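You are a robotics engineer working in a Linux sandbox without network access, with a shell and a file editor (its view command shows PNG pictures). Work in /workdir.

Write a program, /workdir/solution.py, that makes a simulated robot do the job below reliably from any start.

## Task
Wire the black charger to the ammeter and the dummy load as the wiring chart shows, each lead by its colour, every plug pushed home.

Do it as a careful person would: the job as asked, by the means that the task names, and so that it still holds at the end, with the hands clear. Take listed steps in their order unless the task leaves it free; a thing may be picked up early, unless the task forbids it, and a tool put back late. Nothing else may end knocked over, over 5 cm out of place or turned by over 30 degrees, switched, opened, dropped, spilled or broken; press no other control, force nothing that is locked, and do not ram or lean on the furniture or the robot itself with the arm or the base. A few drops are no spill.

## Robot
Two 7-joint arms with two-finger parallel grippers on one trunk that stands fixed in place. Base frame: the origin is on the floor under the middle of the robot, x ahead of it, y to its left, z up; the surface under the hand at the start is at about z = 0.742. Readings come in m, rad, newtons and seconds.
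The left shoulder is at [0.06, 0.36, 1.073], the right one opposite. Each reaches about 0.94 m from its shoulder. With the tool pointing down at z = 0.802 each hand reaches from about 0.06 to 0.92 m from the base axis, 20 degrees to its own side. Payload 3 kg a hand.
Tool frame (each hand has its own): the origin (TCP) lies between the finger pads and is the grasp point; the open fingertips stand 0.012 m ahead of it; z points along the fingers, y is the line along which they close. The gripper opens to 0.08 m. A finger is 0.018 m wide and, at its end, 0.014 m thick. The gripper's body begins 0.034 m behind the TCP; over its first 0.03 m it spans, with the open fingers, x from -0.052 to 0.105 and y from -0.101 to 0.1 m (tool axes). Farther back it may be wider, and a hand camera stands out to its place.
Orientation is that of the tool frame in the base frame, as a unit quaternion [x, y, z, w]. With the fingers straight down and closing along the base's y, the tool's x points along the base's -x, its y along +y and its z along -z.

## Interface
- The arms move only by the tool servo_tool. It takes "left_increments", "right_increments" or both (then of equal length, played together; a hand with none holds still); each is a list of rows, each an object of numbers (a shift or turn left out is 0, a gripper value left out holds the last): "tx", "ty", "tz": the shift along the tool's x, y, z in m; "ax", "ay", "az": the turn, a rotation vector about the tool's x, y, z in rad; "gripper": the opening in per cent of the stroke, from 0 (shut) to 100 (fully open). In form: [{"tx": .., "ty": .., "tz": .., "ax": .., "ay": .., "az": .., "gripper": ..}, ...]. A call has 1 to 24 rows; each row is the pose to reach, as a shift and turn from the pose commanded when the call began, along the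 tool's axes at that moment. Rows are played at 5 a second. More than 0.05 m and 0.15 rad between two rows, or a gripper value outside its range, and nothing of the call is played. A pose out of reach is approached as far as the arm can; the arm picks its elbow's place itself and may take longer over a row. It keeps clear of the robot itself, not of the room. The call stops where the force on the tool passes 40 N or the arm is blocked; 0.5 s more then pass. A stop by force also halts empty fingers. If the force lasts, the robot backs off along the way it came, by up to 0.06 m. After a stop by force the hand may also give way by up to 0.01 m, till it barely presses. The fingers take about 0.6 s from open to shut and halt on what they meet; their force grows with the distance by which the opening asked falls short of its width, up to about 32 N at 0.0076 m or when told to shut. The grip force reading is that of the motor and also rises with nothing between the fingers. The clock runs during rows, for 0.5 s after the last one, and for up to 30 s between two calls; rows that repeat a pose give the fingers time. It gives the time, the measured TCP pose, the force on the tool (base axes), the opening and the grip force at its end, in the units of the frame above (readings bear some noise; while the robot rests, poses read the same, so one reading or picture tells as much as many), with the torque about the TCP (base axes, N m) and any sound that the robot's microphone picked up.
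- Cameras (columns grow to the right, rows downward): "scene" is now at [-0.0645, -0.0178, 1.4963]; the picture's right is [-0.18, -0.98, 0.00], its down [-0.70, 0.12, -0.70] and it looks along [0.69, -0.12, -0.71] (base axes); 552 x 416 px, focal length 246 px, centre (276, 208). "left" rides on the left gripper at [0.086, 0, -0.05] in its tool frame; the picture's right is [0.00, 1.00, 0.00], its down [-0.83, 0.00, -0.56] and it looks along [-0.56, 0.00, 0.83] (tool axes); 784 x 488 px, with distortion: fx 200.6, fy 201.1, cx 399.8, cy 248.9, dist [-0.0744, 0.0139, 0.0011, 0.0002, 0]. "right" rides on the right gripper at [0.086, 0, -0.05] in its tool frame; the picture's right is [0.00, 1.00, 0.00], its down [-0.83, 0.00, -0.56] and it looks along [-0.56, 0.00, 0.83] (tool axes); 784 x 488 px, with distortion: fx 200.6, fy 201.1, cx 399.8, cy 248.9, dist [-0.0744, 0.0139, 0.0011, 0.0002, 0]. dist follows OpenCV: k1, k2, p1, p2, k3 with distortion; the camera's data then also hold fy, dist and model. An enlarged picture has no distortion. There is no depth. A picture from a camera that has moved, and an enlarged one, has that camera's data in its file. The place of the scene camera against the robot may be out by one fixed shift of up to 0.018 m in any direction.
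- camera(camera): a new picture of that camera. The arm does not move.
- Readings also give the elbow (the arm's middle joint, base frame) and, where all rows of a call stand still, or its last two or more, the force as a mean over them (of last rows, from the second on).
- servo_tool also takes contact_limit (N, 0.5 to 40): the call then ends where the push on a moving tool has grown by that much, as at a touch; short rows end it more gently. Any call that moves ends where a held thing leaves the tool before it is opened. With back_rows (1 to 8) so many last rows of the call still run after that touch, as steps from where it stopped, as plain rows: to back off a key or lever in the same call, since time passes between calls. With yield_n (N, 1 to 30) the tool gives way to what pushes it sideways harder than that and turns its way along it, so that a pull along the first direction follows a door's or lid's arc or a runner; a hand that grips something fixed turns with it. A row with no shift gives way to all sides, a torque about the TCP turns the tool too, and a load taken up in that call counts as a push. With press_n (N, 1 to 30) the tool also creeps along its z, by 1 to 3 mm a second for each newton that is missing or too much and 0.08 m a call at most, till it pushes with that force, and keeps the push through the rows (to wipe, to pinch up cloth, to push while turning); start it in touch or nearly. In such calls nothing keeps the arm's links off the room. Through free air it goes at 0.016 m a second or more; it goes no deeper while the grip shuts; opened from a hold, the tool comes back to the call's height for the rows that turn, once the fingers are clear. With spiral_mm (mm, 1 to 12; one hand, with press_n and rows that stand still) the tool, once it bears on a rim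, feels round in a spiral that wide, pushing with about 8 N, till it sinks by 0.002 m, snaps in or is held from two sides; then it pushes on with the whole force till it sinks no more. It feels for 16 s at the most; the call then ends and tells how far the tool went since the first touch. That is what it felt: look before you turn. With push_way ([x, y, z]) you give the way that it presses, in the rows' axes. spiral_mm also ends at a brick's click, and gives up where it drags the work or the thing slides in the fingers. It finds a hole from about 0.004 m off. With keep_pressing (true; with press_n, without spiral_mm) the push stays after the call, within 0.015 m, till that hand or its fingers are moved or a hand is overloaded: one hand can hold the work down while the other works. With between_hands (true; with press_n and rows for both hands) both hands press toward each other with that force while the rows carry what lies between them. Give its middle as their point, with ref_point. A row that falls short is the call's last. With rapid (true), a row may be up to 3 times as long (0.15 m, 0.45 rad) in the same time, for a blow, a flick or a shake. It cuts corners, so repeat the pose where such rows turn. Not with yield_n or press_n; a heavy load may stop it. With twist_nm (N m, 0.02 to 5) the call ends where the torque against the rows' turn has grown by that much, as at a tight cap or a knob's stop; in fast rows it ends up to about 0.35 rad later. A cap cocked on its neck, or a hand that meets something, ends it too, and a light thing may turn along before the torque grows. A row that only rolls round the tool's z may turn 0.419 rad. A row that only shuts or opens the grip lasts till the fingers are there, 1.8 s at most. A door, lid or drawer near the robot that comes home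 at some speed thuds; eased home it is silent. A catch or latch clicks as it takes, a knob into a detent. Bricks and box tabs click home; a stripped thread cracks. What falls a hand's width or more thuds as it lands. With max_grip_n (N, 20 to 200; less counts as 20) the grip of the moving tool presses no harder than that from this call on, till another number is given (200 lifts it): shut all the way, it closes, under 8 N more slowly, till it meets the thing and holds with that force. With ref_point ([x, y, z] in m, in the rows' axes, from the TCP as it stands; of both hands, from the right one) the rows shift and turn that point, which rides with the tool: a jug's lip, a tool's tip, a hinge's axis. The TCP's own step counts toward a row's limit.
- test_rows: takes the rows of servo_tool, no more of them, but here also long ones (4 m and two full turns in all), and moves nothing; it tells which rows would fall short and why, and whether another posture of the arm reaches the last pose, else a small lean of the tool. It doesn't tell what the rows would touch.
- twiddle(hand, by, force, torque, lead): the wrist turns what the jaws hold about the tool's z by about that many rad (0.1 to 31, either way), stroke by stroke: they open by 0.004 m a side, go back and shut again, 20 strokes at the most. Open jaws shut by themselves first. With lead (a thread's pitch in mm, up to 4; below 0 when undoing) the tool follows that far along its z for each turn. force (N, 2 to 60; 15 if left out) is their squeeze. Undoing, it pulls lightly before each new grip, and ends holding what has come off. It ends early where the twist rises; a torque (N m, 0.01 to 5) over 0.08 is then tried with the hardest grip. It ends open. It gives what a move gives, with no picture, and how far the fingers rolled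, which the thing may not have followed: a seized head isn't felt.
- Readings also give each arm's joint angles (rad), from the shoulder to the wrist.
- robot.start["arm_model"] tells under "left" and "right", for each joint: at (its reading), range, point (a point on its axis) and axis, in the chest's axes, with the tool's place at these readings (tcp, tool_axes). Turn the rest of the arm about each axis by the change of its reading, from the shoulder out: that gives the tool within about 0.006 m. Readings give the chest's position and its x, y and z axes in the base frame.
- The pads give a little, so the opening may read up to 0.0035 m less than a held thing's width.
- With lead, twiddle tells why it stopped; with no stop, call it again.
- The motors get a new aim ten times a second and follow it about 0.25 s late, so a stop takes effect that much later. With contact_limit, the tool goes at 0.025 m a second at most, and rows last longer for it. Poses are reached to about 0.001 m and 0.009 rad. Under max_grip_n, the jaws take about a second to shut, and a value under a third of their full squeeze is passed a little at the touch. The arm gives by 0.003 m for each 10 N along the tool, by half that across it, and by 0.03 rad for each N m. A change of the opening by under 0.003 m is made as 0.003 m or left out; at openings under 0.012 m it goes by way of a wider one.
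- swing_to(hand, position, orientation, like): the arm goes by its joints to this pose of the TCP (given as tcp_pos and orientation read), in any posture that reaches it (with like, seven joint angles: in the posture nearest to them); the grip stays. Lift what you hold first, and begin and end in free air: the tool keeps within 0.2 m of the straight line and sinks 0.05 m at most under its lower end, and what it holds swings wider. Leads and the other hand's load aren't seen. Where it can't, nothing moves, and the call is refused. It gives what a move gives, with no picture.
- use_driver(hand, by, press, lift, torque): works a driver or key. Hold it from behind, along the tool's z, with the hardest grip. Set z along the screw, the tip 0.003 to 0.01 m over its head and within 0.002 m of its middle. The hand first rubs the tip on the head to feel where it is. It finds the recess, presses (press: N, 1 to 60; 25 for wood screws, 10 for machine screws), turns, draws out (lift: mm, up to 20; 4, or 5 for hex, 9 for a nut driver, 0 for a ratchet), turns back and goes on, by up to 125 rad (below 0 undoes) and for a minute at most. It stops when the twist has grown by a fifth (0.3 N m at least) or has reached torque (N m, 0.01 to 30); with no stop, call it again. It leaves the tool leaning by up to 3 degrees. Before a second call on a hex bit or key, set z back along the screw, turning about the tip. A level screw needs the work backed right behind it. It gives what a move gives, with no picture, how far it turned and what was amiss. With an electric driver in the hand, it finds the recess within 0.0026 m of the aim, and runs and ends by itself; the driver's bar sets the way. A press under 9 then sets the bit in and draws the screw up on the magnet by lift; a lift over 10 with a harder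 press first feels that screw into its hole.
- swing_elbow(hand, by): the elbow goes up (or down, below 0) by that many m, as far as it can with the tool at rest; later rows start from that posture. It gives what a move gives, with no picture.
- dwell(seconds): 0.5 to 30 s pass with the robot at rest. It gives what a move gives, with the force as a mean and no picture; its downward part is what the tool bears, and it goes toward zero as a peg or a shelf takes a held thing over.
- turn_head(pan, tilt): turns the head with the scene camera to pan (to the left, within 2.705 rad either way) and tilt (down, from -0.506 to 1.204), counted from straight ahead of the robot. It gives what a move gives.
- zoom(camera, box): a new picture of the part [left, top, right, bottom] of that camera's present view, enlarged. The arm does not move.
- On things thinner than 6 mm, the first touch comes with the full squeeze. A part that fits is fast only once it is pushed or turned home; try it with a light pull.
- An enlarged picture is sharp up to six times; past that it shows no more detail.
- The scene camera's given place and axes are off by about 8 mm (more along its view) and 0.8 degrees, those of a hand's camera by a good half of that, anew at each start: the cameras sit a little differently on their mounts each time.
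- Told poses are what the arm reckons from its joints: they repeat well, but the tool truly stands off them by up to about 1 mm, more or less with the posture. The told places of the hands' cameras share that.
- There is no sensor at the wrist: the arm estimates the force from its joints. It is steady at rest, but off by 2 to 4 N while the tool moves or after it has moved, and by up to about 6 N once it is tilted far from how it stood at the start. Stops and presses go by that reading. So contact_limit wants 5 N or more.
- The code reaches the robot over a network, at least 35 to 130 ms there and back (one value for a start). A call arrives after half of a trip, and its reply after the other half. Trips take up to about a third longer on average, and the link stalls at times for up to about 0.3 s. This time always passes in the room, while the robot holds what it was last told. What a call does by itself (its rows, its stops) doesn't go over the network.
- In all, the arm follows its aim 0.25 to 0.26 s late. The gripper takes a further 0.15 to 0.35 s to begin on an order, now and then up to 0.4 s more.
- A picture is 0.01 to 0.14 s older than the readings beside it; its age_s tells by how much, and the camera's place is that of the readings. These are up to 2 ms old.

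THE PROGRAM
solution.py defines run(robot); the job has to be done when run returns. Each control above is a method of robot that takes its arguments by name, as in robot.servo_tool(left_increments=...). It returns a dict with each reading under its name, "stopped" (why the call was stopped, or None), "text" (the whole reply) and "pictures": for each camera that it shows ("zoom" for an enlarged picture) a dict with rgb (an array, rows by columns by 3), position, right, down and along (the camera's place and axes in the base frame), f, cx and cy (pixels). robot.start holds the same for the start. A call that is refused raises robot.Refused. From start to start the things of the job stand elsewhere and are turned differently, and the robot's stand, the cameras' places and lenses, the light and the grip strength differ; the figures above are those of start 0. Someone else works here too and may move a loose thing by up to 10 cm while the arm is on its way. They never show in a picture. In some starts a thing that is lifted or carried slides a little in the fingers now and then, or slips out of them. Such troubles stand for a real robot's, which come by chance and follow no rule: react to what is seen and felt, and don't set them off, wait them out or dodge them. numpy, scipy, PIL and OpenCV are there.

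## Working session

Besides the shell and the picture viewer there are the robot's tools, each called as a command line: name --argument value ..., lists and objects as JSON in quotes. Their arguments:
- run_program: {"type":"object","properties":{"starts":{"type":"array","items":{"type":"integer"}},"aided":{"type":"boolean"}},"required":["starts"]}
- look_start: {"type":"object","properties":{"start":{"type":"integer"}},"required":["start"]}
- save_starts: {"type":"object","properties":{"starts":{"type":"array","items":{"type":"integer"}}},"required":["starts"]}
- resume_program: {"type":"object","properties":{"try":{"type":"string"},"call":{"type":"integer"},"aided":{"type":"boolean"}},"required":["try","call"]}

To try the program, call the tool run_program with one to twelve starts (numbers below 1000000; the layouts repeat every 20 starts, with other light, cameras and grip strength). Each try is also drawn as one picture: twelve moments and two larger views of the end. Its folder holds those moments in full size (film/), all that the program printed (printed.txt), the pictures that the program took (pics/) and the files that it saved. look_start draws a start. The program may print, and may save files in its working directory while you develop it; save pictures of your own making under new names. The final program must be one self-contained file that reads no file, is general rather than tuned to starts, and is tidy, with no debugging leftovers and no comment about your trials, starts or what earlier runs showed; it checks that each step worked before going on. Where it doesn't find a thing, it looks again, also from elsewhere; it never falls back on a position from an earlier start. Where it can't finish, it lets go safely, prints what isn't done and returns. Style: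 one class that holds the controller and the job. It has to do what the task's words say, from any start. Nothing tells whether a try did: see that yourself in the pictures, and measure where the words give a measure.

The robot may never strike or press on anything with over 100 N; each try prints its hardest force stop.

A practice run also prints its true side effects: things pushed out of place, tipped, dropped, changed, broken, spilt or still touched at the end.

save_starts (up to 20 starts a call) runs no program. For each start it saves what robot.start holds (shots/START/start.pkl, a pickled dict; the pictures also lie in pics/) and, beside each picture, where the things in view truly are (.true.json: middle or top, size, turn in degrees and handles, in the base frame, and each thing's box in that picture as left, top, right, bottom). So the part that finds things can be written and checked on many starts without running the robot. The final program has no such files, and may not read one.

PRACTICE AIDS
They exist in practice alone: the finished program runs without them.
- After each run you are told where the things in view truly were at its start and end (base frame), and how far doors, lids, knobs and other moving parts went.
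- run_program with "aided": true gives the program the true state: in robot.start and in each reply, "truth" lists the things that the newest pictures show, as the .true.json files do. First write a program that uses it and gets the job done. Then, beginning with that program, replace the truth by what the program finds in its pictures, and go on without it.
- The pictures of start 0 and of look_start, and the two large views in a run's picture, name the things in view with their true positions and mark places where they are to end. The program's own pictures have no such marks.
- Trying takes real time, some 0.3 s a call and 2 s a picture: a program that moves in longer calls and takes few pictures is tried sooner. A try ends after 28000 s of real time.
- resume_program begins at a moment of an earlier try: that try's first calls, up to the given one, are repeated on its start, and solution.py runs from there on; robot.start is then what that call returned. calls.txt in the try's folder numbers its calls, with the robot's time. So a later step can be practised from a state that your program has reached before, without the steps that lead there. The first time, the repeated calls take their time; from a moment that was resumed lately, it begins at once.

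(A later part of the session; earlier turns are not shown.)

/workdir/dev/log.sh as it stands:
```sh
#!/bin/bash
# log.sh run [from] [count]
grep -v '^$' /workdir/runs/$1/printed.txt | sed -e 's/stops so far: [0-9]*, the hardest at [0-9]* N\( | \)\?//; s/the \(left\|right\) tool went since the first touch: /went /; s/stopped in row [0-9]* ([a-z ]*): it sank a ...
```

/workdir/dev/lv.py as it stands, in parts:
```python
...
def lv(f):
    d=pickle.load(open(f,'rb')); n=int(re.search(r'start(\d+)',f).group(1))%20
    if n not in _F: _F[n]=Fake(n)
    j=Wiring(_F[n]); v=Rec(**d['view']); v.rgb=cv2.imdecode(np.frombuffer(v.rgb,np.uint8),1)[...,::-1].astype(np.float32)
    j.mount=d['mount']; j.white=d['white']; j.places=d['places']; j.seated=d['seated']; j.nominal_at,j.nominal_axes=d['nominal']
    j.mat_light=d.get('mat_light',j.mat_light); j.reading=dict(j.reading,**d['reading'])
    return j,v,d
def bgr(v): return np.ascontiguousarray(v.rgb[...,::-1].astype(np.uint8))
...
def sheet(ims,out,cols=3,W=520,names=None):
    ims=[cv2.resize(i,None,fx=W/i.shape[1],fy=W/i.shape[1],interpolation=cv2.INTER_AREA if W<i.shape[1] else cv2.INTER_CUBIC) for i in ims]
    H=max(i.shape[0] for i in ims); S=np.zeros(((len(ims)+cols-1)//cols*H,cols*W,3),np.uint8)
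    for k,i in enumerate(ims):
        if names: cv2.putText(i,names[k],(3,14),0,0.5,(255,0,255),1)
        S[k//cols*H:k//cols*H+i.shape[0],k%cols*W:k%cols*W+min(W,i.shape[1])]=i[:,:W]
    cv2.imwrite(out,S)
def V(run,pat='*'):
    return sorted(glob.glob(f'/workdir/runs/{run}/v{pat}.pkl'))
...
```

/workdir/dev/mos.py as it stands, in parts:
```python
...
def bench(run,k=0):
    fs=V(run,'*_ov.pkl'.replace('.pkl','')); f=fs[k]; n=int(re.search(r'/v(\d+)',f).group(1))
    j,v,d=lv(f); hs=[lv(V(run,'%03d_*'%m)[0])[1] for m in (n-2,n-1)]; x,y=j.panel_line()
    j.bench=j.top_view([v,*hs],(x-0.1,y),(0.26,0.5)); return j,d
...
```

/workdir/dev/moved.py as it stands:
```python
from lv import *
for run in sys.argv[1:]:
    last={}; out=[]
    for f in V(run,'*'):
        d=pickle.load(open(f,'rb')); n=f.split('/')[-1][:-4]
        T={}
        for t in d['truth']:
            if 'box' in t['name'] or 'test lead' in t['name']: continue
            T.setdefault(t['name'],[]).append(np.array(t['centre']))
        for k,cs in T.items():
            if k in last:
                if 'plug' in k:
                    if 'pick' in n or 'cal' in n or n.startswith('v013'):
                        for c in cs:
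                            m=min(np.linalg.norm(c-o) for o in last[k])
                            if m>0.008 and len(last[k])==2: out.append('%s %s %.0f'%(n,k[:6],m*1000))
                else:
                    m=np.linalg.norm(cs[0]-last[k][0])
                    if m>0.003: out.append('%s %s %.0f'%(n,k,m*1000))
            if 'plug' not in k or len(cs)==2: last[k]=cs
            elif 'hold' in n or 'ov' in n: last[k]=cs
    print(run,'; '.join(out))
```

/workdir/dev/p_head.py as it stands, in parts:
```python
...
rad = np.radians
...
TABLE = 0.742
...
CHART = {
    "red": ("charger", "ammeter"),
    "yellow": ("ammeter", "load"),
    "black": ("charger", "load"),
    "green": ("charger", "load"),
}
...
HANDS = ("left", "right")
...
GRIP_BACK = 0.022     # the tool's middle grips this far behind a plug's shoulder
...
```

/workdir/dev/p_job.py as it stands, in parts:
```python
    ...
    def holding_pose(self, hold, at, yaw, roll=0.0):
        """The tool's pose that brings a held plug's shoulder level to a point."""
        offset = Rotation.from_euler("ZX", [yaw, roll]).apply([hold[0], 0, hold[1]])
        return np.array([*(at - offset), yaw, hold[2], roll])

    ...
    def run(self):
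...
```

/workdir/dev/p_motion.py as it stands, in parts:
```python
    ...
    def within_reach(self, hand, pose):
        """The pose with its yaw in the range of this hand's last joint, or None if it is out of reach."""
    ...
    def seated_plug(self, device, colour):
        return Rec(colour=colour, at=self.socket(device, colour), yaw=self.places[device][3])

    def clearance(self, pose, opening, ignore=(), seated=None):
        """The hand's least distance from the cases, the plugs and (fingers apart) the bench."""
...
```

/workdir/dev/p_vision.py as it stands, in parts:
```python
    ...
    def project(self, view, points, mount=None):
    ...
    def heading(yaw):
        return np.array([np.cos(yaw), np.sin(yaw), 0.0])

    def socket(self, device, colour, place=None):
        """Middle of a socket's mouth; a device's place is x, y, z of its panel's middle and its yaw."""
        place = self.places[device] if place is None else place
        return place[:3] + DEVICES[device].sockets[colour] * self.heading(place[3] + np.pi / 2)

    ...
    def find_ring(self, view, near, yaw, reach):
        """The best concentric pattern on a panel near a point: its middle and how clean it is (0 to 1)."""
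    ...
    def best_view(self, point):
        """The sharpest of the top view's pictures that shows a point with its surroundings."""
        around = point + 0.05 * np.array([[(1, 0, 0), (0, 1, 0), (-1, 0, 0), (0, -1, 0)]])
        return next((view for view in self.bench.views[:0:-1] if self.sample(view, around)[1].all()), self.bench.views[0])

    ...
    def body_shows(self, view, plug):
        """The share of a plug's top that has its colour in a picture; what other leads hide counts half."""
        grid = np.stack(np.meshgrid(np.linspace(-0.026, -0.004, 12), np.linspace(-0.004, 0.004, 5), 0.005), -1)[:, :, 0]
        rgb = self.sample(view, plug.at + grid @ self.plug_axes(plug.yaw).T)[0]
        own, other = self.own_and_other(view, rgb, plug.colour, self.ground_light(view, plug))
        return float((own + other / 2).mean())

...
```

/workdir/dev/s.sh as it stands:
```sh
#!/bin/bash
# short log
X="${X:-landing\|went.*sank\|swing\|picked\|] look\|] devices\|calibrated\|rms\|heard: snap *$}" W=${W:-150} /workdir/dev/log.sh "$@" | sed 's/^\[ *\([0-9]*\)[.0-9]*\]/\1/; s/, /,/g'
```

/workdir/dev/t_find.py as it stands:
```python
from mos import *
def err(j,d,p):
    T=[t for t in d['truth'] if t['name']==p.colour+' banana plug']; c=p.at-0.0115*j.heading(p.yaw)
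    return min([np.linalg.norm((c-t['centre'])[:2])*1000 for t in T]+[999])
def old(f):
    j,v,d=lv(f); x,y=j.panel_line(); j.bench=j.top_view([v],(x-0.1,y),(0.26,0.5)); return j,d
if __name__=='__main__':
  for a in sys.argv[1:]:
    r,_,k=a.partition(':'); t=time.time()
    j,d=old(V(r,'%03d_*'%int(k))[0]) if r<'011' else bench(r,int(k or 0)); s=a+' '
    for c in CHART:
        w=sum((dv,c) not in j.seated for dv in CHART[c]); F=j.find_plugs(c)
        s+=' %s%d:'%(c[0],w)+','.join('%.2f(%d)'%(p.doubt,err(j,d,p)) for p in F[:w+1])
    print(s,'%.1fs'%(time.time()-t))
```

```bash
cd /workdir; export X='landing\|went.*sank\|swing\|picked\|] look\|] devices\|calibrated\|rms\|heard: snap *|* *$\|  hold \|INSERT True'; for r in 13 17; do echo == $r; W=135 dev/s.sh 016_start$r | uniq -c | sed 's/^ *1 //; s/^ *//'; done; cd dev; python3 moved.py 016_start13 016_start17 016_start2 016_start5
```

```text
== 13
45 MOVE rake yellow left c0.65 [[0.607,0.105,-0,12,0],[0.524,0.106,-0,12,0]] v16 stuck yybb 3s
74 MOVE rake black right c0.88 [[0.611,-0.025,-0,12,0],[0.538,-0.111,-0,12,0]] v20 stuck ybb 6s
102 MOVE rake yellow left c1.42 [[0.633,0.083,-0,33,0],[0.558,0.083,-0,33,0]] v24 stuck yb 6s
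111 * TOUCH row 5
120 MOVE rake yellow left c0.74 [[0.633,0.08,-0,33,0],[0.565,0.08,-0,33,0]] v28 stuck yb 3s
133 * TOUCH row 7
148 MOVE rake black right c1.01 [[0.626,-0.146,-0,27,0],[0.468,-0.145,-0,27,0]] v32 stuck b 7s
178 MOVE wire yellow left ammeter c1.96 [[0.515,0.127,-148,27,0],[0.633,0.001,-0,27,0]] v36 stuck 5s
201 hold [ 22. -12.8 26.7] > [ 22.8 -12.1 26.4] err [0.4 1.2 0.5] w 0.012
218 MOVE rake yellow left c1.55 [[0.648,0.11,-0,27,0],[0.648,0.183,-0,27,0]] v42 stuck y 3s
230 * TOUCH row 4
247 MOVE rake yellow left c1.81 [[0.652,0.111,-0,27,0],[0.652,0.197,-0,27,0]] v46 stuck y 3s
258 * TOUCH row 3
278 MOVE wire black right load c1.08 [[0.544,-0.068,43,27,0],[0.633,-0.194,0,27,0]] v50 stuck y 8s
298 hold [ 21.9 -12.7 27. ] > [ 22.9 -12.7 27.3] err [0.7 0.4 0.2] w 0.0118
325 MOVE wire red right ammeter c2.21 [[0.403,-0.069,82,27,0],[0.633,0.049,-0,27,0]] v56 stuck y 5s
350 hold [ 21.5 -12.6 27. ] > [ 21.4 -12.9 27. ] err [-0.7 0.1 0.4] w 0.012
368 MOVE rake red right c0.67 [[0.462,-0.124,0,12,0],[0.39,-0.158,0,12,0]] v62 stuck y 8s
394 MOVE rake black right c0.86 [[0.469,-0.125,0,12,0],[0.511,-0.082,0,12,0]] v66 stuck y 8s
418 MOVE wire black right charger c2.61 [[0.518,-0.051,105,31,0],[0.692,0.187,9,31,-8]] v70 stuck y 6s
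447 hold [ 22.8 -13.4 30.7] > [ 26. -13.7 29.9] err [ 2.6 0.1 -0.9] w 0.0118
472 MOVE rake red right c0.61 [[0.552,-0.025,-0,12,0],[0.514,-0.025,-0,12,0]] v77 stuck y 26s
505 MOVE rake red right c0.86 [[0.514,-0.025,-0,12,0],[0.456,-0.093,-0,12,0]] v81 stuck y 25s
543 MOVE rake red right c0.61 [[0.47,-0.038,-0,12,0],[0.445,-0.067,-0,12,0]] v85 stuck y 26s
576 MOVE rake red right c0.86 [[0.414,-0.127,0,12,0],[0.414,-0.208,0,12,0]] v89 stuck y 26s
611 MOVE rake red right c0.43 [[0.478,-0.144,0,12,0],[0.44,-0.144,0,12,0]] v93 stuck y 26s
645 MOVE rake red right c0.76 [[0.41,-0.176,0,12,0],[0.441,-0.144,0,12,0]] v97 stuck y 27s
679 MOVE rake red right c0.44 [[0.473,-0.115,0,12,0],[0.435,-0.115,0,12,0]] v101 stuck y 27s
713 MOVE rake red right c0.91 [[0.407,-0.152,0,12,0],[0.439,-0.12,0,12,0]] v105 stuck y 26s
747 MOVE rake red right c0.45 [[0.473,-0.097,0,12,0],[0.435,-0.098,0,12,0]] v109 stuck y 32s
781 MOVE rake red right c0.87 [[0.41,-0.129,0,12,0],[0.441,-0.097,0,12,0]] v113 stuck y 31s
806 * TOUCH row 7
816 MOVE rake red right c0.78 [[0.47,-0.138,0,12,0],[0.42,-0.197,0,12,0]] v117 stuck y 31s
851 MOVE rake red right c0.48 [[0.482,-0.162,0,12,0],[0.437,-0.162,0,12,0]] v121 stuck y 33s
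885 MOVE rake red right c0.88 [[0.41,-0.173,0,12,0],[0.442,-0.142,0,12,0]] v125 stuck y 32s
921 MOVE rake red right c0.54 [[0.473,-0.121,0,12,0],[0.439,-0.105,0,12,0]] v129 stuck y 32s
955 MOVE rake red right c0.74 [[0.417,-0.136,0,12,0],[0.417,-0.098,0,12,0]] v133 stuck y 37s
990 MOVE rake red right c0.87 [[0.437,-0.136,0,12,0],[0.437,-0.217,0,12,0]] v137 stuck y 33s
1029 MOVE rake red right c0.47 [[0.488,-0.155,0,12,0],[0.45,-0.155,0,12,0]] v141 stuck y 34s
1066 MOVE rake red right c0.55 [[0.458,-0.135,0,12,0],[0.433,-0.164,0,12,0]] v145 stuck y 34s
1102 MOVE rake red right c0.82 [[0.398,-0.281,0,12,0],[0.398,-0.198,0,12,0]] v149 stuck y 33s
1144 MOVE rake red right c0.50 [[0.484,-0.113,0,12,0],[0.446,-0.113,0,12,0]] v153 stuck y 31s
1170 * TOUCH row 3
1177 MOVE rake red right c0.68 [[0.449,-0.13,0,12,0],[0.409,-0.111,0,12,0]] v157 stuck y 32s
1212 MOVE rake red right c0.86 [[0.383,-0.129,0,12,0],[0.429,-0.174,0,12,0]] v161 stuck y 36s
1253 MOVE rake red right c0.79 [[0.452,-0.151,0,12,0],[0.41,-0.201,0,12,0]] v165 stuck y 39s
1292 MOVE rake red right c0.42 [[0.453,-0.127,0,12,0],[0.415,-0.127,0,12,0]] v169 stuck y 37s
1330 MOVE rake red right c0.94 [[0.375,-0.135,0,12,0],[0.401,-0.109,0,12,0]] v173 stuck y 6s
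1342 * TOUCH row 6
1344 * TOUCH row 3
1351 MOVE rake red right c0.85 [[0.385,-0.152,0,12,0],[0.416,-0.121,0,12,0]] v177 stuck y 6s
1380 MOVE rake red left c0.80 [[0.447,-0.108,0,12,0],[0.418,-0.142,0,12,0]] v181 stuck y 8s
1424 MOVE rake red right c0.81 [[0.391,-0.143,0,12,0],[0.423,-0.112,0,12,0]] v185 stuck y 41s
1434 * stopped in row 3 (right hand): the force on the tool passed its limit at 40 N 
1444 MOVE rake red right c0.95 [[0.392,-0.129,0,12,0],[0.437,-0.129,0,12,0]] v189 stuck y 5s
1465 MOVE rake red right c0.55 [[0.47,-0.12,0,12,0],[0.43,-0.139,0,12,0]] v193 stuck y 31s
1502 MOVE rake red right c0.91 [[0.394,-0.091,0,12,0],[0.42,-0.118,0,12,0]] v197 stuck y 5s
1523 MOVE rake red right c0.50 [[0.46,-0.11,0,12,0],[0.422,-0.11,0,12,0]] v201 stuck y 5s
1552 MOVE rake red left c1.04 [[0.391,-0.141,0,12,0],[0.423,-0.109,0,12,0]] v205 stuck y 7s
1582 MOVE rake red right c0.56 [[0.462,-0.079,0,12,0],[0.428,-0.095,0,12,0]] v209 stuck y 9s
1599 MOVE rake red right c1.14 [[0.399,-0.114,0,12,0],[0.444,-0.114,0,12,0]] v213 stuck y 4s
1611 * TOUCH row 4
1613 * stopped in row 4 (right hand): the force on the tool passed its limit at 40 N 
1619 MOVE rake red right c1.12 [[0.417,-0.144,0,12,0],[0.471,-0.198,0,12,0]] v217 stuck y 38s
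1659 MOVE rake red right c0.54 [[0.478,-0.116,0,12,0],[0.444,-0.132,0,12,0]] v221 stuck y 38s
1698 MOVE rake red right c0.74 [[0.426,-0.162,0,12,0],[0.426,-0.124,0,12,0]] v225 stuck y 34s
1734 MOVE rake red right c0.78 [[0.429,-0.07,0,12,0],[0.429,-0.108,0,12,0]] v229 stuck y 4s
1743 * TOUCH row 4
1745 * stopped in row 3 (right hand): the force on the tool passed its limit at 40 N 
1758 MOVE rake red left c1.02 [[0.429,-0.071,0,12,0],[0.429,-0.109,0,12,0]] v233 stuck y 8s
1767 * TOUCH row 3
1768 * stopped in row 4 (left hand): the force on the tool passed its limit at 40 N 
1774 MOVE wire green left load c2.05 [[0.442,0.044,-75,27,0],[0.633,-0.15,0,27,0]] v237 stuck y 3s
1796 hold [ 22.1 -12.5 27.1] > [ 22. -12.3 27.3] err [0.2 0.9 0.2] w 0.012
1814 MOVE wire green left charger c2.50 [[0.396,0.031,-67,27,0],[0.688,0.229,9,27,0]] v243 stuck y 5s
1837 hold [ 21.5 -12.9 26.5] > [ 21.6 -12.8 26.5] err [-0.3 0.3 0.3] w 0.0118
1855 no move v250
1867 no move v254
1883 MOVE wire black right charger c2.31 [[0.521,0.039,71,31,0],[0.693,0.188,9,31,-8]] v258 stuck y 9s
Trying again: no black plug lies where one seemed to be
1897 MOVE rake red right c0.93 [[0.446,-0.142,0,12,0],[0.446,-0.052,0,12,0]] v263 stuck y 6s
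1921 MOVE rake red right c0.82 [[0.422,-0.055,-0,12,0],[0.422,0.058,-0,12,0]] v267 stuck y 40s
1955 * TOUCH row 10
Not done: the red lead isn't plugged into the charger.
Not done: the yellow lead isn't plugged into the load.
Not done: the black lead isn't plugged into the charger.
1963 END seated 5
end
== 17
44 MOVE rake yellow left c0.93 [[0.652,0.056,-0,12,0],[0.57,0.154,-0,12,0]] v16 stuck yyb 3s
74 MOVE relay black left c0.38 [[0.601,-0.119,-59,8,0],[0.514,-0.045,-136,8,0]] v20 stuck yb 8s
93 * TOUCH row 5
111 MOVE rake black right c0.60 [[0.665,-0.102,0,20,0],[0.627,-0.102,0,20,0]] v25 stuck yb 7s
138 MOVE wire yellow left load c2.04 [[0.557,0.132,-94,15,0],[0.685,-0.105,0,15,0]] v29 stuck y 9s
159 hold [ 18.7 -12.3 14.8] > [ 19. -11. 7.8] err [-0.1 0.9 -7.1] w 0.0121
172 INSERT False [-8.5 -1.9 6. ] 
176 hold [ 19. -11. 7.8] > [ 18.6 -10.4 7.6] err [-0.3 2.3 -8.3] w 0.0121
194 INSERT False [-8. -0.1 7.4] 
Trying again: the yellow plug didn't go into the load
205 * TOUCH row 2
213 MOVE rake yellow left c1.11 [[0.634,0.117,-0,20,0],[0.512,0.061,-0,20,0]] v36 stuck y 4s
249 MOVE wire black right load c1.78 [[0.512,-0.049,69,27,0],[0.683,-0.193,0,27,0]] v40 stuck 9s
270 hold [ 21.4 -12.4 26.7] > [ 22.2 -12.3 26.5] err [0.8 0.2 0.1] w 0.0121
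291 MOVE rake yellow right c0.96 [[0.554,-0.206,0,12,0],[0.555,-0.309,0,12,0]] v46 stuck yb 4s
315 MOVE rake black right c0.64 [[0.636,-0.124,0,12,0],[0.602,-0.108,0,12,0]] v50 stuck b 3s
336 MOVE wire black right charger c2.02 [[0.586,-0.115,101,27,0],[0.64,0.193,13,27,0]] v54 stuck 4s
362 hold [ 21.9 -13.4 26.7] > [ 29.3 -13.3 40.4] err [ 6.4 0.1 13.5] w 0.0121
367 * went [0.0003,0.0001,0.0004]
389 INSERT False [-10.5 -4. -2.2] 11/2@-10.5 17/3@-10.0 5/0@-10.5 0/0@-10.5
Trying again: the plug has slid too far in the fingers
419 MOVE wire black left charger c0.51 [[0.582,0.178,25,27,0],[0.64,0.193,13,27,0]] v62 stuck 9s
436 hold [ 22.2 -12.9 26.8] > [ 27. -13.9 25.5] err [ 4.3 -0.6 -0.5] w 0.0121
459 MOVE wire yellow left ammeter c1.20 [[0.577,0.044,28,27,0],[0.682,0.001,-0,27,0]] v69 stuck 2s
482 hold [ 21.8 -12.7 27. ] > [ 23.7 -12.9 27.3] err [ 0.3 -0.1 -0. ] w 0.0121
505 MOVE wire yellow right load c2.18 [[0.541,-0.042,113,15,0],[0.685,-0.105,0,15,0]] v75 stuck 4s
Trying again: the plug has slid too far in the fingers
535 * TOUCH row 2
547 MOVE wire yellow left load c1.95 [[0.582,-0.103,18,27,0],[0.682,-0.105,0,27,0]] v81 stuck 5s
Trying again: the fingers didn't close on the yellow plug
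570 MOVE wire yellow left load c1.50 [[0.582,-0.103,16,27,0],[0.682,-0.105,0,27,0]] v86 stuck 1s
Trying again: the fingers didn't close on the yellow plug
593 MOVE relay yellow left c0.90 [[0.579,-0.1,19,8,0],[0.608,-0.012,22,8,0]] v91 stuck 2s
621 MOVE wire yellow left load c0.99 [[0.607,-0.022,56,27,0],[0.682,-0.105,0,27,0]] v96 stuck 2s
643 hold [ 22.2 -12.6 26.7] > [22.6 -9.3 24.2] err [-1.7 1.1 -9.1] w 0.0121
662 INSERT False [-10.6 -1.5 6.3] 
665 hold [22.6 -9.3 24.2] > [21.7 -9.3 26.5] err [-2.1 1.1 -6.5] w 0.0121
683 INSERT False [-10.9 0.5 8. ] 
Trying again: the yellow plug didn't go into the load
694 * TOUCH row 2
701 MOVE wire yellow left load c1.60 [[0.588,-0.113,26,27,0],[0.682,-0.105,0,27,0]] v103 stuck 2s
722 hold [ 22.3 -15.3 27.1] > [ 19.3 -14.3 12.3] err [ -3.7 1.6 -14.6] w 0.0117
740 INSERT False [ 8.7 -2.5 -2. ] 
744 hold [ 19.3 -14.3 12.3] > [ 19.3 -14.3 12.3] err [-11.6 2.6 -54.6] w 0.0117
749 * went [0,-0.0007,0.0011]
769 INSERT False [ 8.3 -0.7 2.6] 1/-1@8.3
Trying again: the yellow plug didn't go into the load
775 * TOUCH row 20
786 MOVE relay yellow left c0.97 [[0.588,-0.117,20,8,0],[0.608,-0.012,22,8,0]] v110 stuck 2s
808 * TOUCH row 5
816 MOVE wire yellow left load c0.94 [[0.61,-0.017,51,27,0],[0.682,-0.105,0,27,0]] v115 stuck 2s
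836 hold [ 21.5 -11.9 26.7] > [23. -9.3 29.4] err [1.5 1.8 1.4] w 0.0121
860 MOVE wire red right ammeter c2.05 [[0.55,-0.091,104,31,0],[0.681,0.048,-0,31,8]] v121 stuck 4s
873 * stopped in row 1 (right hand): the force on the tool passed its limit at 40 N 
Trying again: the fingers didn't close on the red plug
885 MOVE wire red right charger c2.49 [[0.498,-0.164,116,27,0],[0.65,0.15,13,27,0]] v126 stuck 2s
908 hold [ 21.3 -12.3 26.9] > [ 21.6 -11.8 26.4] err [-0.1 0.6 0.3] w 0.0121
925 MOVE wire red right ammeter c2.60 [[0.569,-0.066,106,31,0],[0.681,0.048,-0,31,8]] v133 stuck 1s
948 hold [ 23. -12.8 30.9] > [ 25.7 -13. 31.2] err [0.1 0.9 0.2] w 0.0121
978 MOVE wire green left charger c3.08 [[0.464,0.062,-86,27,0],[0.63,0.236,13,27,0]] v139 stuck 9s
Trying again: the fingers didn't close on the green plug
1009 MOVE rake green left c1.08 [[0.479,0.142,13,12,0],[0.542,0.243,13,12,0]] v144 stuck 3s
1019 * TOUCH row 22
1029 MOVE wire green left charger c2.21 [[0.507,0.15,-133,27,0],[0.63,0.236,13,27,0]] v148 stuck 1s
1056 hold [ 21.6 -12.3 27.1] > [ 21.9 -12.5 26.6] err [-0.1 -0.5 -0.2] w 0.0121
1083 MOVE wire green left load c3.02 [[0.493,0.086,-136,27,0],[0.682,-0.149,0,27,0]] v154 stuck 1s
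1108 hold [ 22. -12.7 27. ] > [ 22.9 -13. 26.7] err [ 1.1 -0.5 -0.1] w 0.0121
1129 END seated 8
end
016_start13 v051_pickZ tested charger 5; v072_pickZ red ba 107; v072_pickZ black  270; v245_pickZ green  328
016_start17 v056_pickZ red ba 37; v056_pickZ red ba 41; v056_pickZ black  302; v056_pickZ yellow 102; v064_pickZ black  96; v128_pickZ red ba 227; v150_pickZ green  151
016_start2 v067_pickZ red ba 92; v067_pickZ black  226; v078_pickZ green  141; v097_pickZ red ba 142
016_start5 v058_pickZ red ba 48; v058_pickZ black  350; v089_pickZ red ba 126; v102_pickZ green  271; v114_pickZ green  112
```

```bash
cd /workdir/dev; python3 - <<'E'
from lv import *
ims=[];names=[]
for n in (16,20,24,28,32,36,42,46,50,77,250,267):
    f=V('016_start13','%03d_*'%n)[0]; j,v,d=lv(f); im=bgr(v)[::-1,::-1]
    ims.append(cv2.resize(np.ascontiguousarray(im[150:420,180:600]),None,fx=1.25,fy=1.25,interpolation=cv2.INTER_CUBIC)); names.append(str(n))
sheet(ims,'/workdir/pics/s.png',3,525,names); print(j.places)
E
```

```text
{'charger': array([0.7159, 0.1897, 0.7846, 0.1593]), 'ammeter': array([ 0.6549,  0.0251,  0.7842, -0.0054]), 'load': array([ 0.6546, -0.1501,  0.7841,  0.0024])}
```

View /workdir/pics/s.png

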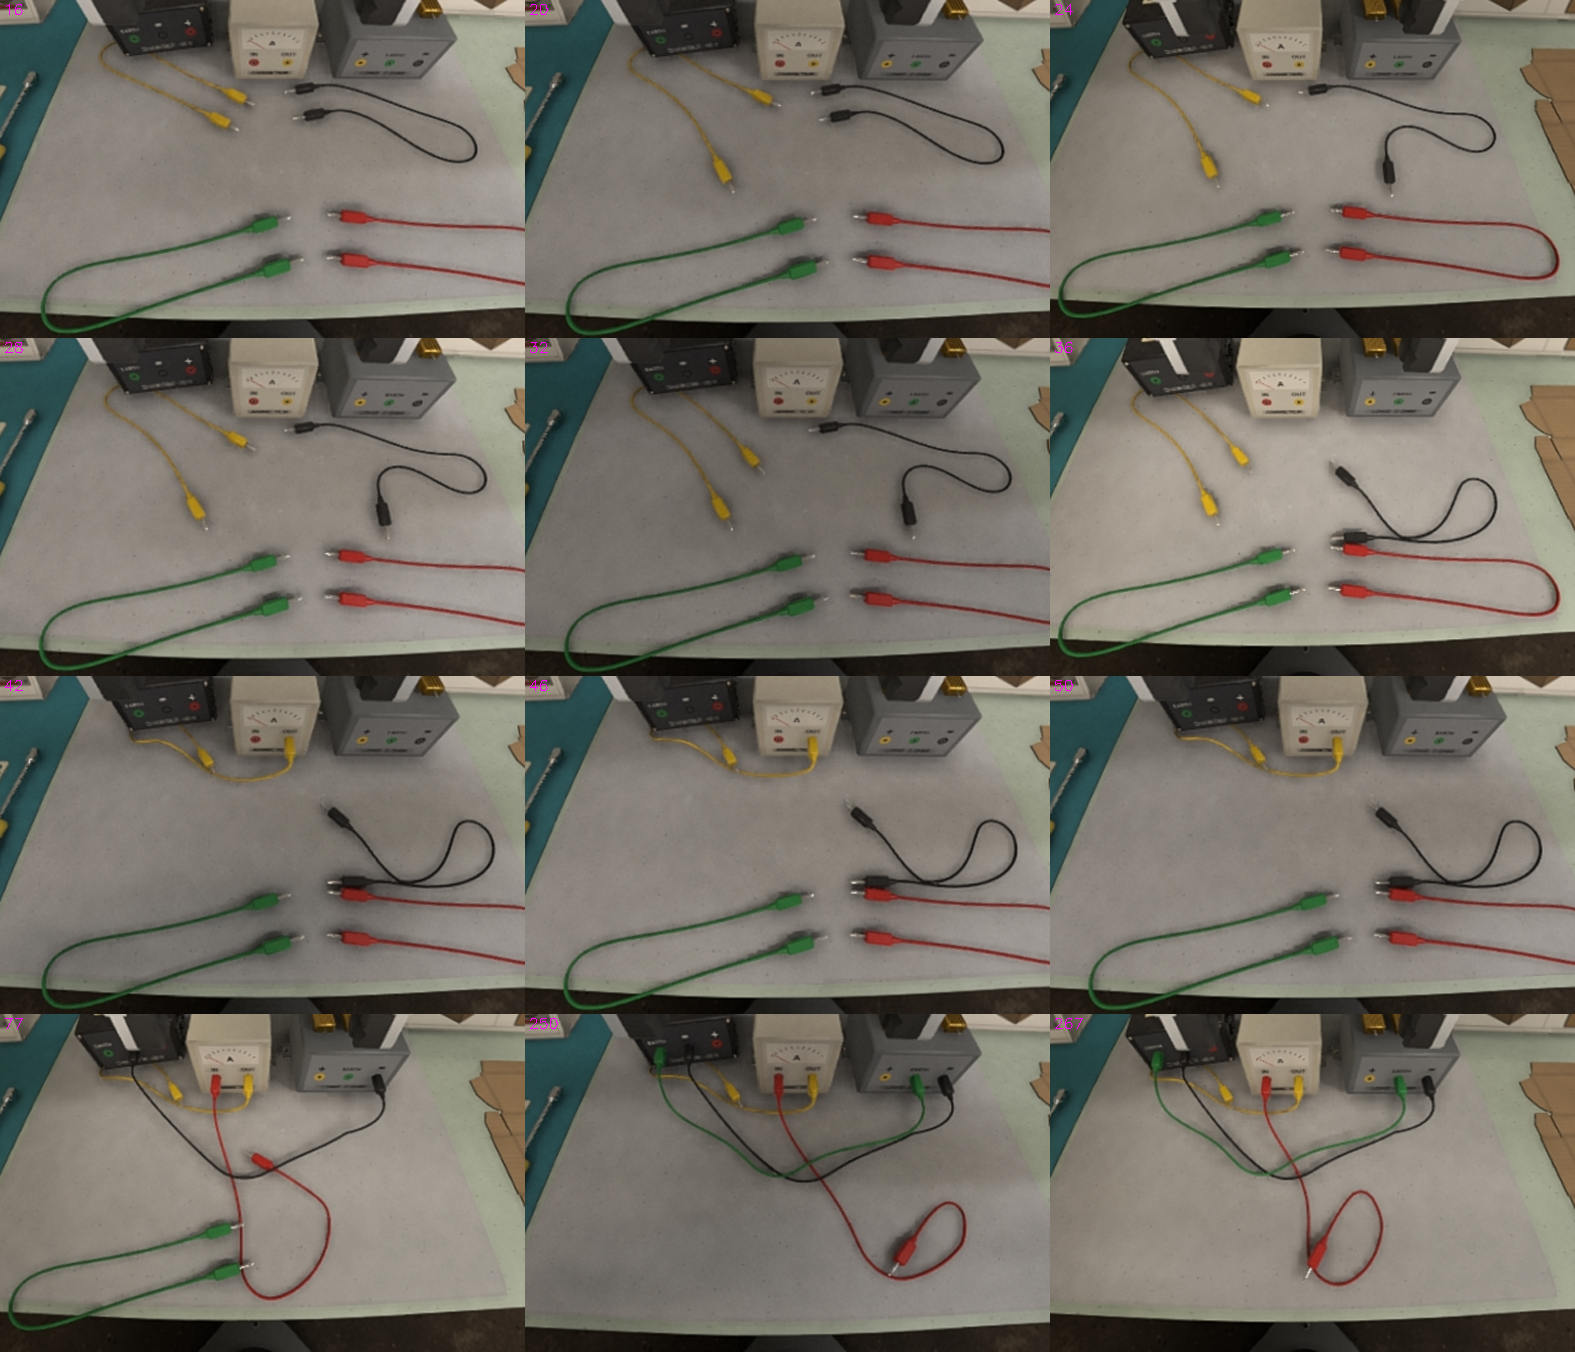

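```bash
cd /workdir/dev; python3 - <<'E'
from lv import *
ims=[];names=[]
def crop(run,n,pt,m=0.1,W=520):
    f=V(run,'%03d_*'%n)[0]; j,v,d=lv(f)
    pl=j.places['charger']; p=np.append(pl[:2],TABLE+0.01)+pt[0]*j.heading(pl[3])+pt[1]*j.heading(pl[3]+np.pi/2)
    c=j.project(v,p); r=np.abs(j.project(v,p+[0,m,0])-c).max()
    im=cv2.getRectSubPix(bgr(v),(int(2*r),int(1.4*r)),(float(c[0]),float(c[1])))[::-1,::-1]
    im=np.clip((im/255.)**0.6*255,0,255).astype(np.uint8)
    ims.append(np.ascontiguousarray(im)); names.append(run[4:]+' '+f.split('/')[-1][:-4])
for n in (2,10,13,39,): crop('016_start13',n,(0,0.02),0.11)
print([f.split('/')[-1] for f in V('010_start8','*')][:40])
for n in (2,10,): crop('010_start8',n,(0,0.0),0.13)
sheet(ims,'/workdir/pics/s.png',3,520,names)
E
```

```text
Traceback (most recent call last):
  File "<stdin>", line 10, in <module>
  File "<stdin>", line 5, in crop
KeyError: 'charger'
```

View /workdir/pics/s.png

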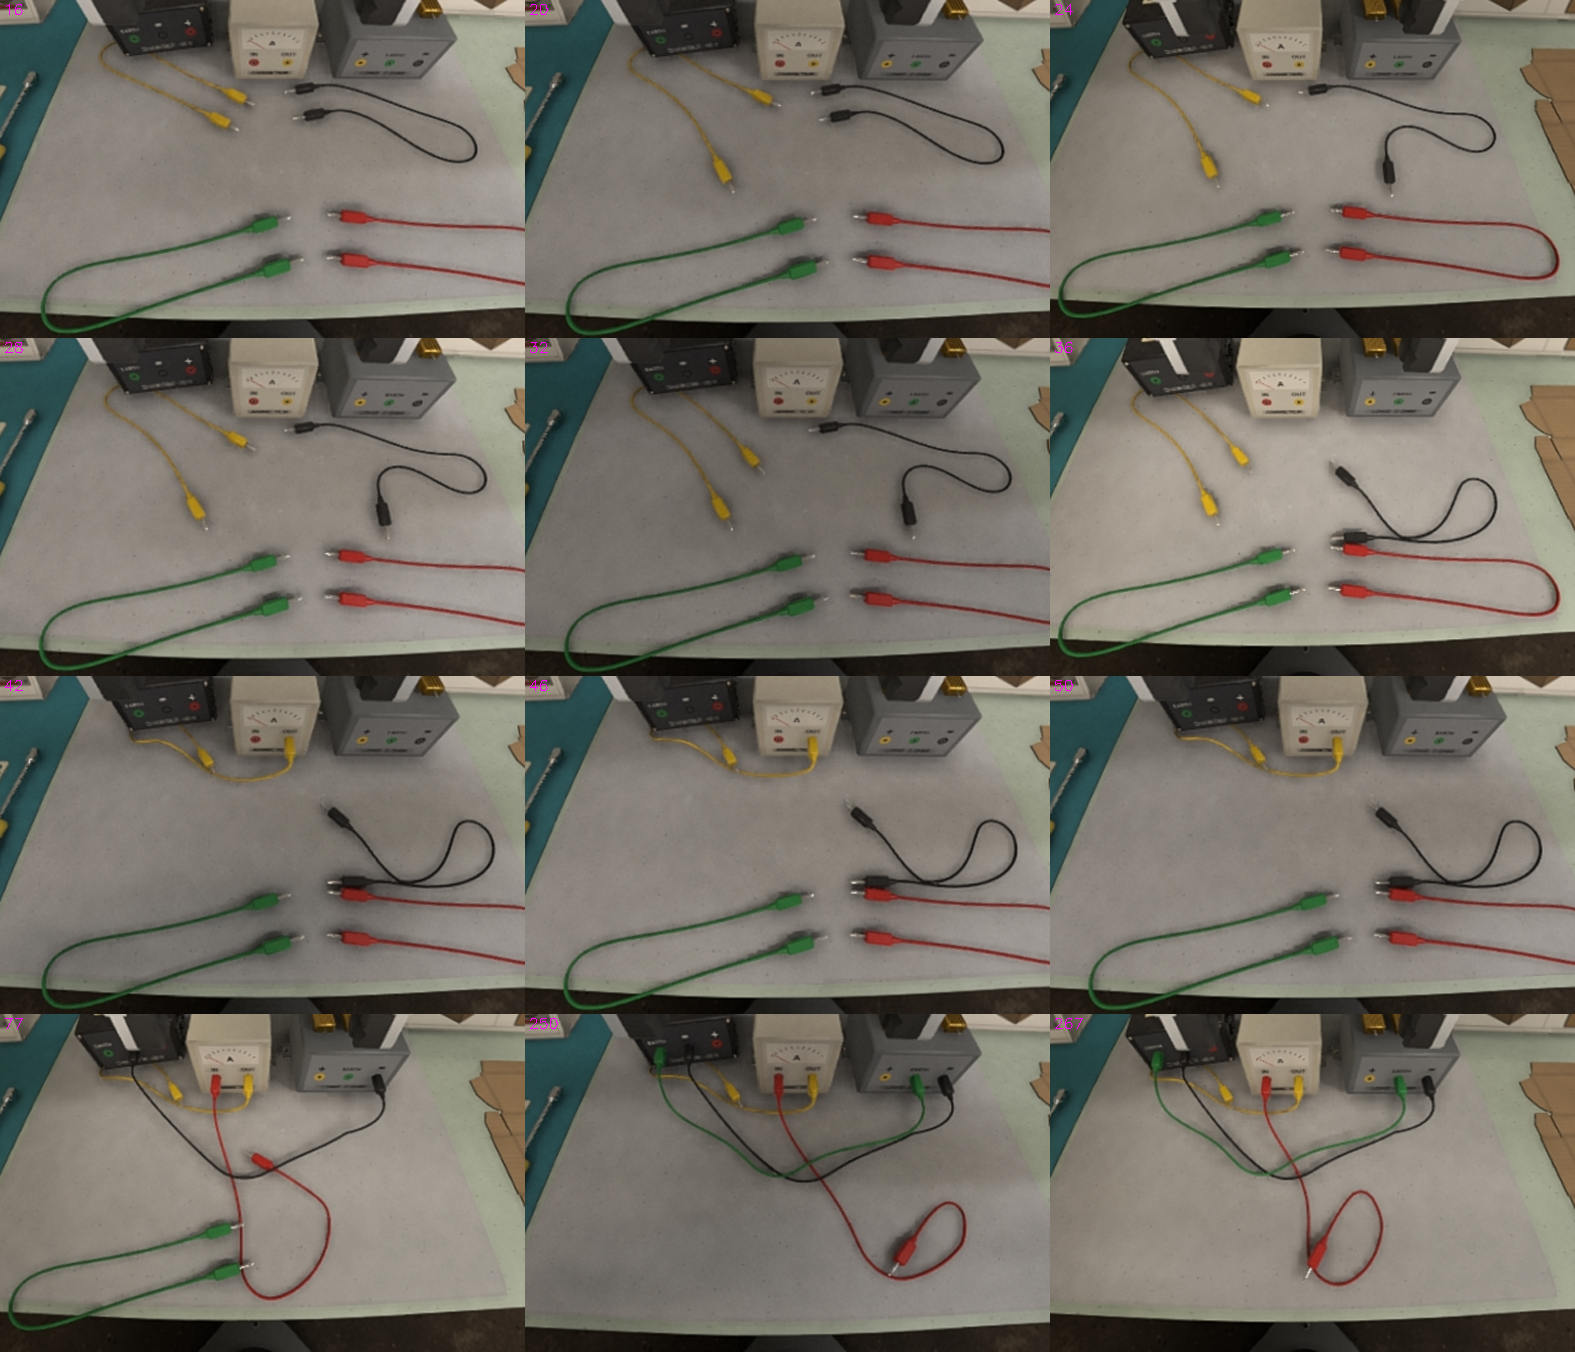

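```bash
cd /workdir/dev; cat >> lv.py <<'E'
def crop(run,n,p,m=0.1,j0=None):
    f=V(run,'%03d_*'%n)[0]; j,v,d=lv(f)
    c=j.project(v,p); r=np.abs(j.project(v,np.array(p)+[0,m,0])-c).max()
    im=cv2.getRectSubPix(bgr(v),(int(2*r),int(1.4*r)),(float(c[0]),float(c[1])))[::-1,::-1]
    return np.ascontiguousarray(np.clip((im/255.)**0.6*255,0,255).astype(np.uint8))
E
python3 - <<'E'
from lv import *
pl=lv(V('010_start8','015*')[0])[0].places['charger']; print(pl)
print([f.split('/')[-1] for f in V('010_start8','*')][:34])
ims=[crop('016_start13',n,[0.715,0.21,0.75],0.11) for n in (2,10,13)]+[crop('010_start8',n,[pl[0],pl[1],0.75],0.12) for n in (2,10,11)]
sheet(ims,'/workdir/pics/s.png',3,520)
E
```

```text
[0.5974 0.238  0.7839 0.0672]
['v001_dev.pkl', 'v002_devZ.pkl', 'v003_cal.pkl', 'v004_cal.pkl', 'v005_cal.pkl', 'v006_cal.pkl', 'v007_cal.pkl', 'v008_cal.pkl', 'v009_cal.pkl', 'v010_cal.pkl', 'v011_cal.pkl', 'v012_cal.pkl', 'v013_ov.pkl', 'v014_ovZ.pkl', 'v015_pickZ.pkl', 'v016_holdZ.pkl', 'v017_ov.pkl', 'v018_ovZ.pkl', 'v019_pickZ.pkl', 'v020_holdZ.pkl', 'v021_ov.pkl', 'v022_ovZ.pkl', 'v023_pickZ.pkl', 'v024_holdZ.pkl', 'v025_ov.pkl', 'v026_ovZ.pkl', 'v027_pickZ.pkl', 'v028_ov.pkl', 'v029_ovZ.pkl', 'v030_pickZ.pkl', 'v031_ov.pkl', 'v032_ovZ.pkl', 'v033_pickZ.pkl', 'v034_ov.pkl']
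```

View /workdir/pics/s.png

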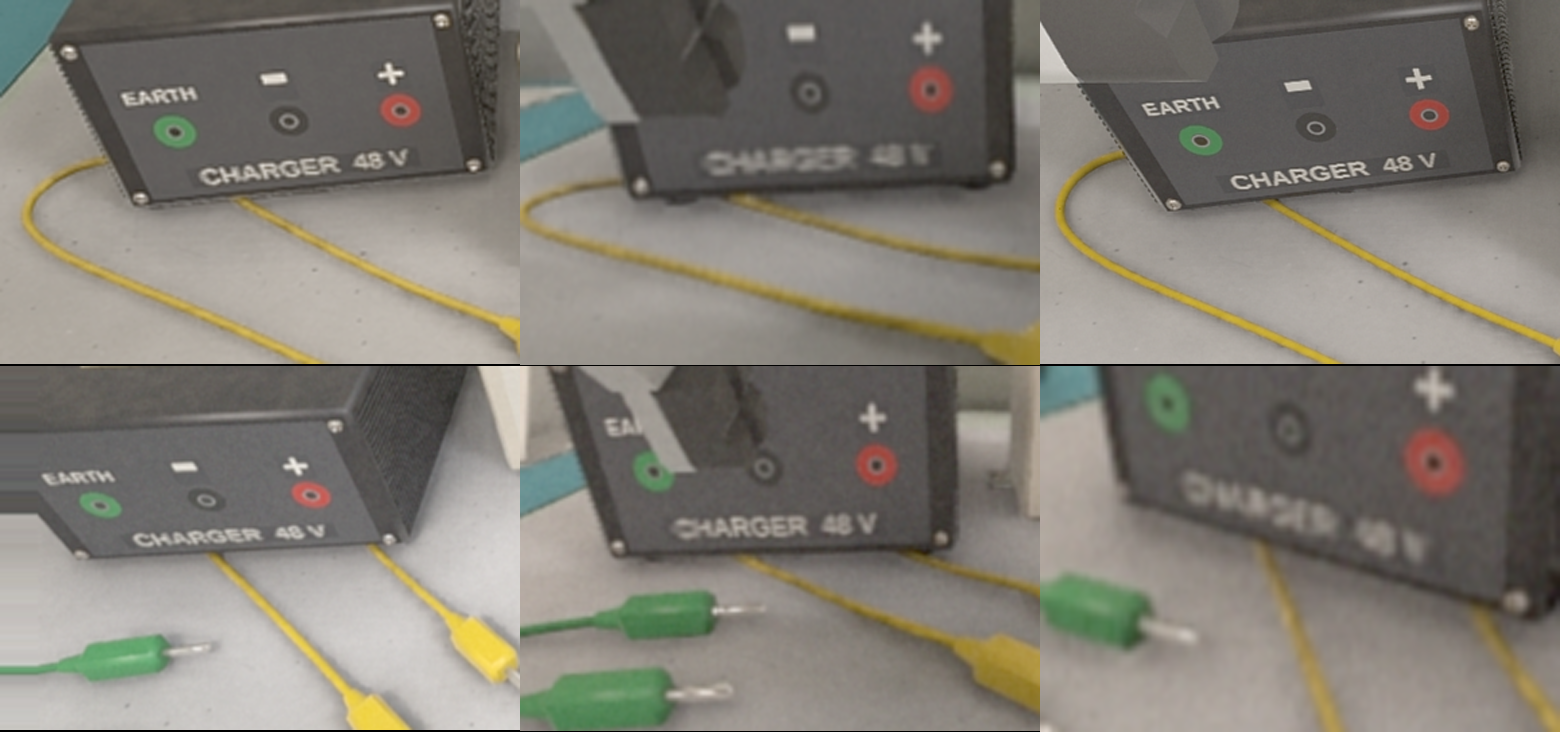

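```bash
cd /workdir/dev; cat t_plan.py | head -30; cat mos.py | head -20; python3 - <<'E'
from lv import *
j,v,d=lv(V('016_start13','070_*')[0])
print(j.seated,j.places)
for seated in (set(), j.seated, j.seated|{('charger','black')}):
  for hand in HANDS:
    for tilt in (22,27,31):
      hold=np.array([GRIP_BACK,-0.0125,rad(tilt)])
      row=[]
      for roll in (0,-16,-23,-29,-34,-38,-45,-52):
        p=j.holding_pose(hold,j.socket('charger','red'),j.places['charger'][3],rad(roll))
        row.append('%5.1f%s'%(j.clearance(p,0.021,seated=seated)*1000,' ' if j.within_reach(hand,p) is not None else 'X'))
      if tilt>25: print(len(seated),hand,tilt,*row)
E
```

```text
from t_find import *
def show(m): return None if not m else '%s %s %s %s c%.2f %s'%(m.act.__name__,m.plug.colour,m.hand[0],getattr(m,'device',''),m.cost,[np.r_[p[:2].round(3),np.degrees(p[3:]).round()].tolist() for p in m.path])
if __name__=='__main__':
  ims=[]
  for a in sys.argv[1:]:
    r,_,k=a.partition(':'); j,d=old(V(r,'%03d_*'%int(k))[0]) if r<'011' else bench(r,int(k or 0))
    j.loose=[p for c in CHART if j.free_sockets(c) for p in j.likely_plugs(c)]; j.park=lambda h:None; j.arm_follows=lambda h,p:True
    t=time.time(); m=j.next_move(); print(a,'stuck',[(p.colour[0],round(float(j.nearest_case(j.middle(p))[0]),3)) for p in j.stuck],'obs',[s for s in j.free_sockets() if j.obstructs(s)],show(m),'%.1fs'%(time.time()-t))
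from lv import *
def bench(run,k=0):
    fs=V(run,'*_ov.pkl'.replace('.pkl','')); f=fs[k]; n=int(re.search(r'/v(\d+)',f).group(1))
    j,v,d=lv(f); hs=[lv(V(run,'%03d_*'%m)[0])[1] for m in (n-2,n-1)]; x,y=j.panel_line()
    j.bench=j.top_view([v,*hs],(x-0.1,y),(0.26,0.5)); return j,d
def im_of(j): return np.clip(j.bench.rgb[::-1,::-1,::-1]*1.2,0,255).astype(np.uint8).copy()
def px(j,p): c=(np.asarray(p)-j.bench.corner)*1000; h,w=j.bench.seen.shape; return int(w-1-c[1]),int(h-1-c[0])
if __name__=='__main__':
    sheet([im_of(bench(r)[0])[70:500] for r in sys.argv[3:]],'/workdir/pics/s.png',int(sys.argv[1]),int(sys.argv[2]),sys.argv[3:])
{('ammeter', 'red'), ('ammeter', 'yellow'), ('load', 'black')} {'charger': array([0.7145, 0.1886, 0.7846, 0.1592]), 'ammeter': array([ 0.6549,  0.0251,  0.7842, -0.0054]), 'load': array([ 0.6546, -0.1501,  0.7841,  0.0024])}
0 left 27 -30.9  -12.0   -3.9    3.1    1.1   -1.7   -4.6  -15.9 
0 left 31 -32.6  -14.2   -5.2    1.7    4.2    0.6   -6.3  -17.4 
0 right 27 -30.9  -12.0   -3.9X   3.1X   1.1X  -1.7X  -4.6X -15.9X
0 right 31 -32.6  -14.2   -5.2    1.7X   4.2X   0.6X  -6.3X -17.4X
3 left 27 -30.9  -12.0   -3.9    3.1    1.1   -1.7   -4.6  -15.9 
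3 left 31 -32.6  -14.2   -5.2    1.7    4.2    0.6   -6.3  -17.4 
3 right 27 -30.9  -12.0   -3.9X   3.1X   1.1X  -1.7X  -4.6X -15.9X
3 right 31 -32.6  -14.2   -5.2    1.7X   4.2X   0.6X  -6.3X -17.4X
4 left 27 -30.9  -12.0   -3.9    1.5   -0.4   -2.5   -4.6  -15.9 
4 left 31 -32.6  -14.2   -5.2    1.6   -0.5   -1.3   -6.3  -17.4 
4 right 27 -30.9  -12.0   -3.9X   1.5X  -0.4X  -2.5X  -4.6X -15.9X
4 right 31 -32.6  -14.2   -5.2    1.6X  -0.5X  -1.3X  -6.3X -17.4X
```

```bash
cd /workdir/dev; cat > t_out.py <<'E'
from mos import *
res={}
for run in sys.argv[1:]:
  fs=V(run,'*_ov')
  for k in range(0,len(fs),1 if len(fs)<30 else 3):
    try: j,d=bench(run,k)
    except Exception as e: continue
    for c in CHART:
      for dev in CHART[c]:
        p=j.seated_plug(dev,c); v=j.best_view(p.at)
        T=[t for t in d['truth'] if t['name']==c+' banana plug' and np.linalg.norm(t['centre']-(p.at-0.012*j.heading(p.yaw)))<0.012]
        res.setdefault((c,dev,bool(T),(dev,c) in j.seated),[]).append((j.body_shows(v,p),j.find_ring(v,p.at,p.yaw,0.005)[1],run,k))
for k in sorted(res):
    a=np.array([r[:2] for r in res[k]]); print(k,len(a),'body',np.percentile(a[:,0],[0,10,90,100]).round(2),'ring',np.percentile(a[:,1],[0,10,50,90,100]).round(2))
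E
python3 t_out.py 016_start13 016_start17 016_start2 016_start5 015_start3 015_start6 015_start0
```

```text
('black', 'charger', False, False) 63 body [0.   0.   0.25 0.47] ring [0.   0.4  0.48 0.55 0.58]
('black', 'charger', True, True) 71 body [0.15 0.21 0.91 0.98] ring [0.   0.   0.47 0.52 0.61]
('black', 'load', False, False) 53 body [0.03 0.04 0.08 0.1 ] ring [0.72 0.75 0.76 0.78 0.78]
('black', 'load', True, True) 81 body [0.46 0.86 0.99 1.  ] ring [0.   0.42 0.46 0.48 0.5 ]
('green', 'charger', False, False) 115 body [0.18 0.24 0.37 0.39] ring [0.   0.67 0.73 0.77 0.79]
('green', 'charger', True, True) 19 body [0.96 0.99 1.   1.  ] ring [0.   0.18 0.23 0.28 0.34]
('green', 'load', False, False) 117 body [0.02 0.06 0.13 0.14] ring [0.76 0.78 0.8  0.83 0.84]
('green', 'load', True, True) 17 body [0.64 0.9  1.   1.  ] ring [0.   0.34 0.37 0.41 0.45]
('red', 'ammeter', False, False) 89 body [0.09 0.1  0.2  0.23] ring [0.76 0.78 0.79 0.8  0.81]
('red', 'ammeter', True, True) 45 body [0.87 0.98 1.   1.  ] ring [0.   0.42 0.44 0.46 0.48]
('red', 'charger', False, False) 110 body [0.   0.13 0.31 0.45] ring [0.   0.   0.71 0.74 0.75]
('red', 'charger', True, True) 24 body [1. 1. 1. 1.] ring [0.   0.29 0.33 0.37 0.39]
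('yellow', 'ammeter', False, False) 46 body [0.15 0.17 0.22 0.27] ring [0.78 0.8  0.82 0.85 0.85]
('yellow', 'ammeter', True, True) 88 body [0.88 0.99 1.   1.  ] ring [0.   0.35 0.38 0.42 0.48]
('yellow', 'load', False, False) 77 body [0.12 0.14 0.2  0.22] ring [0.72 0.75 0.8  0.82 0.84]
('yellow', 'load', True, True) 57 body [0.82 0.98 1.   1.  ] ring [0.   0.21 0.26 0.28 0.32]
```

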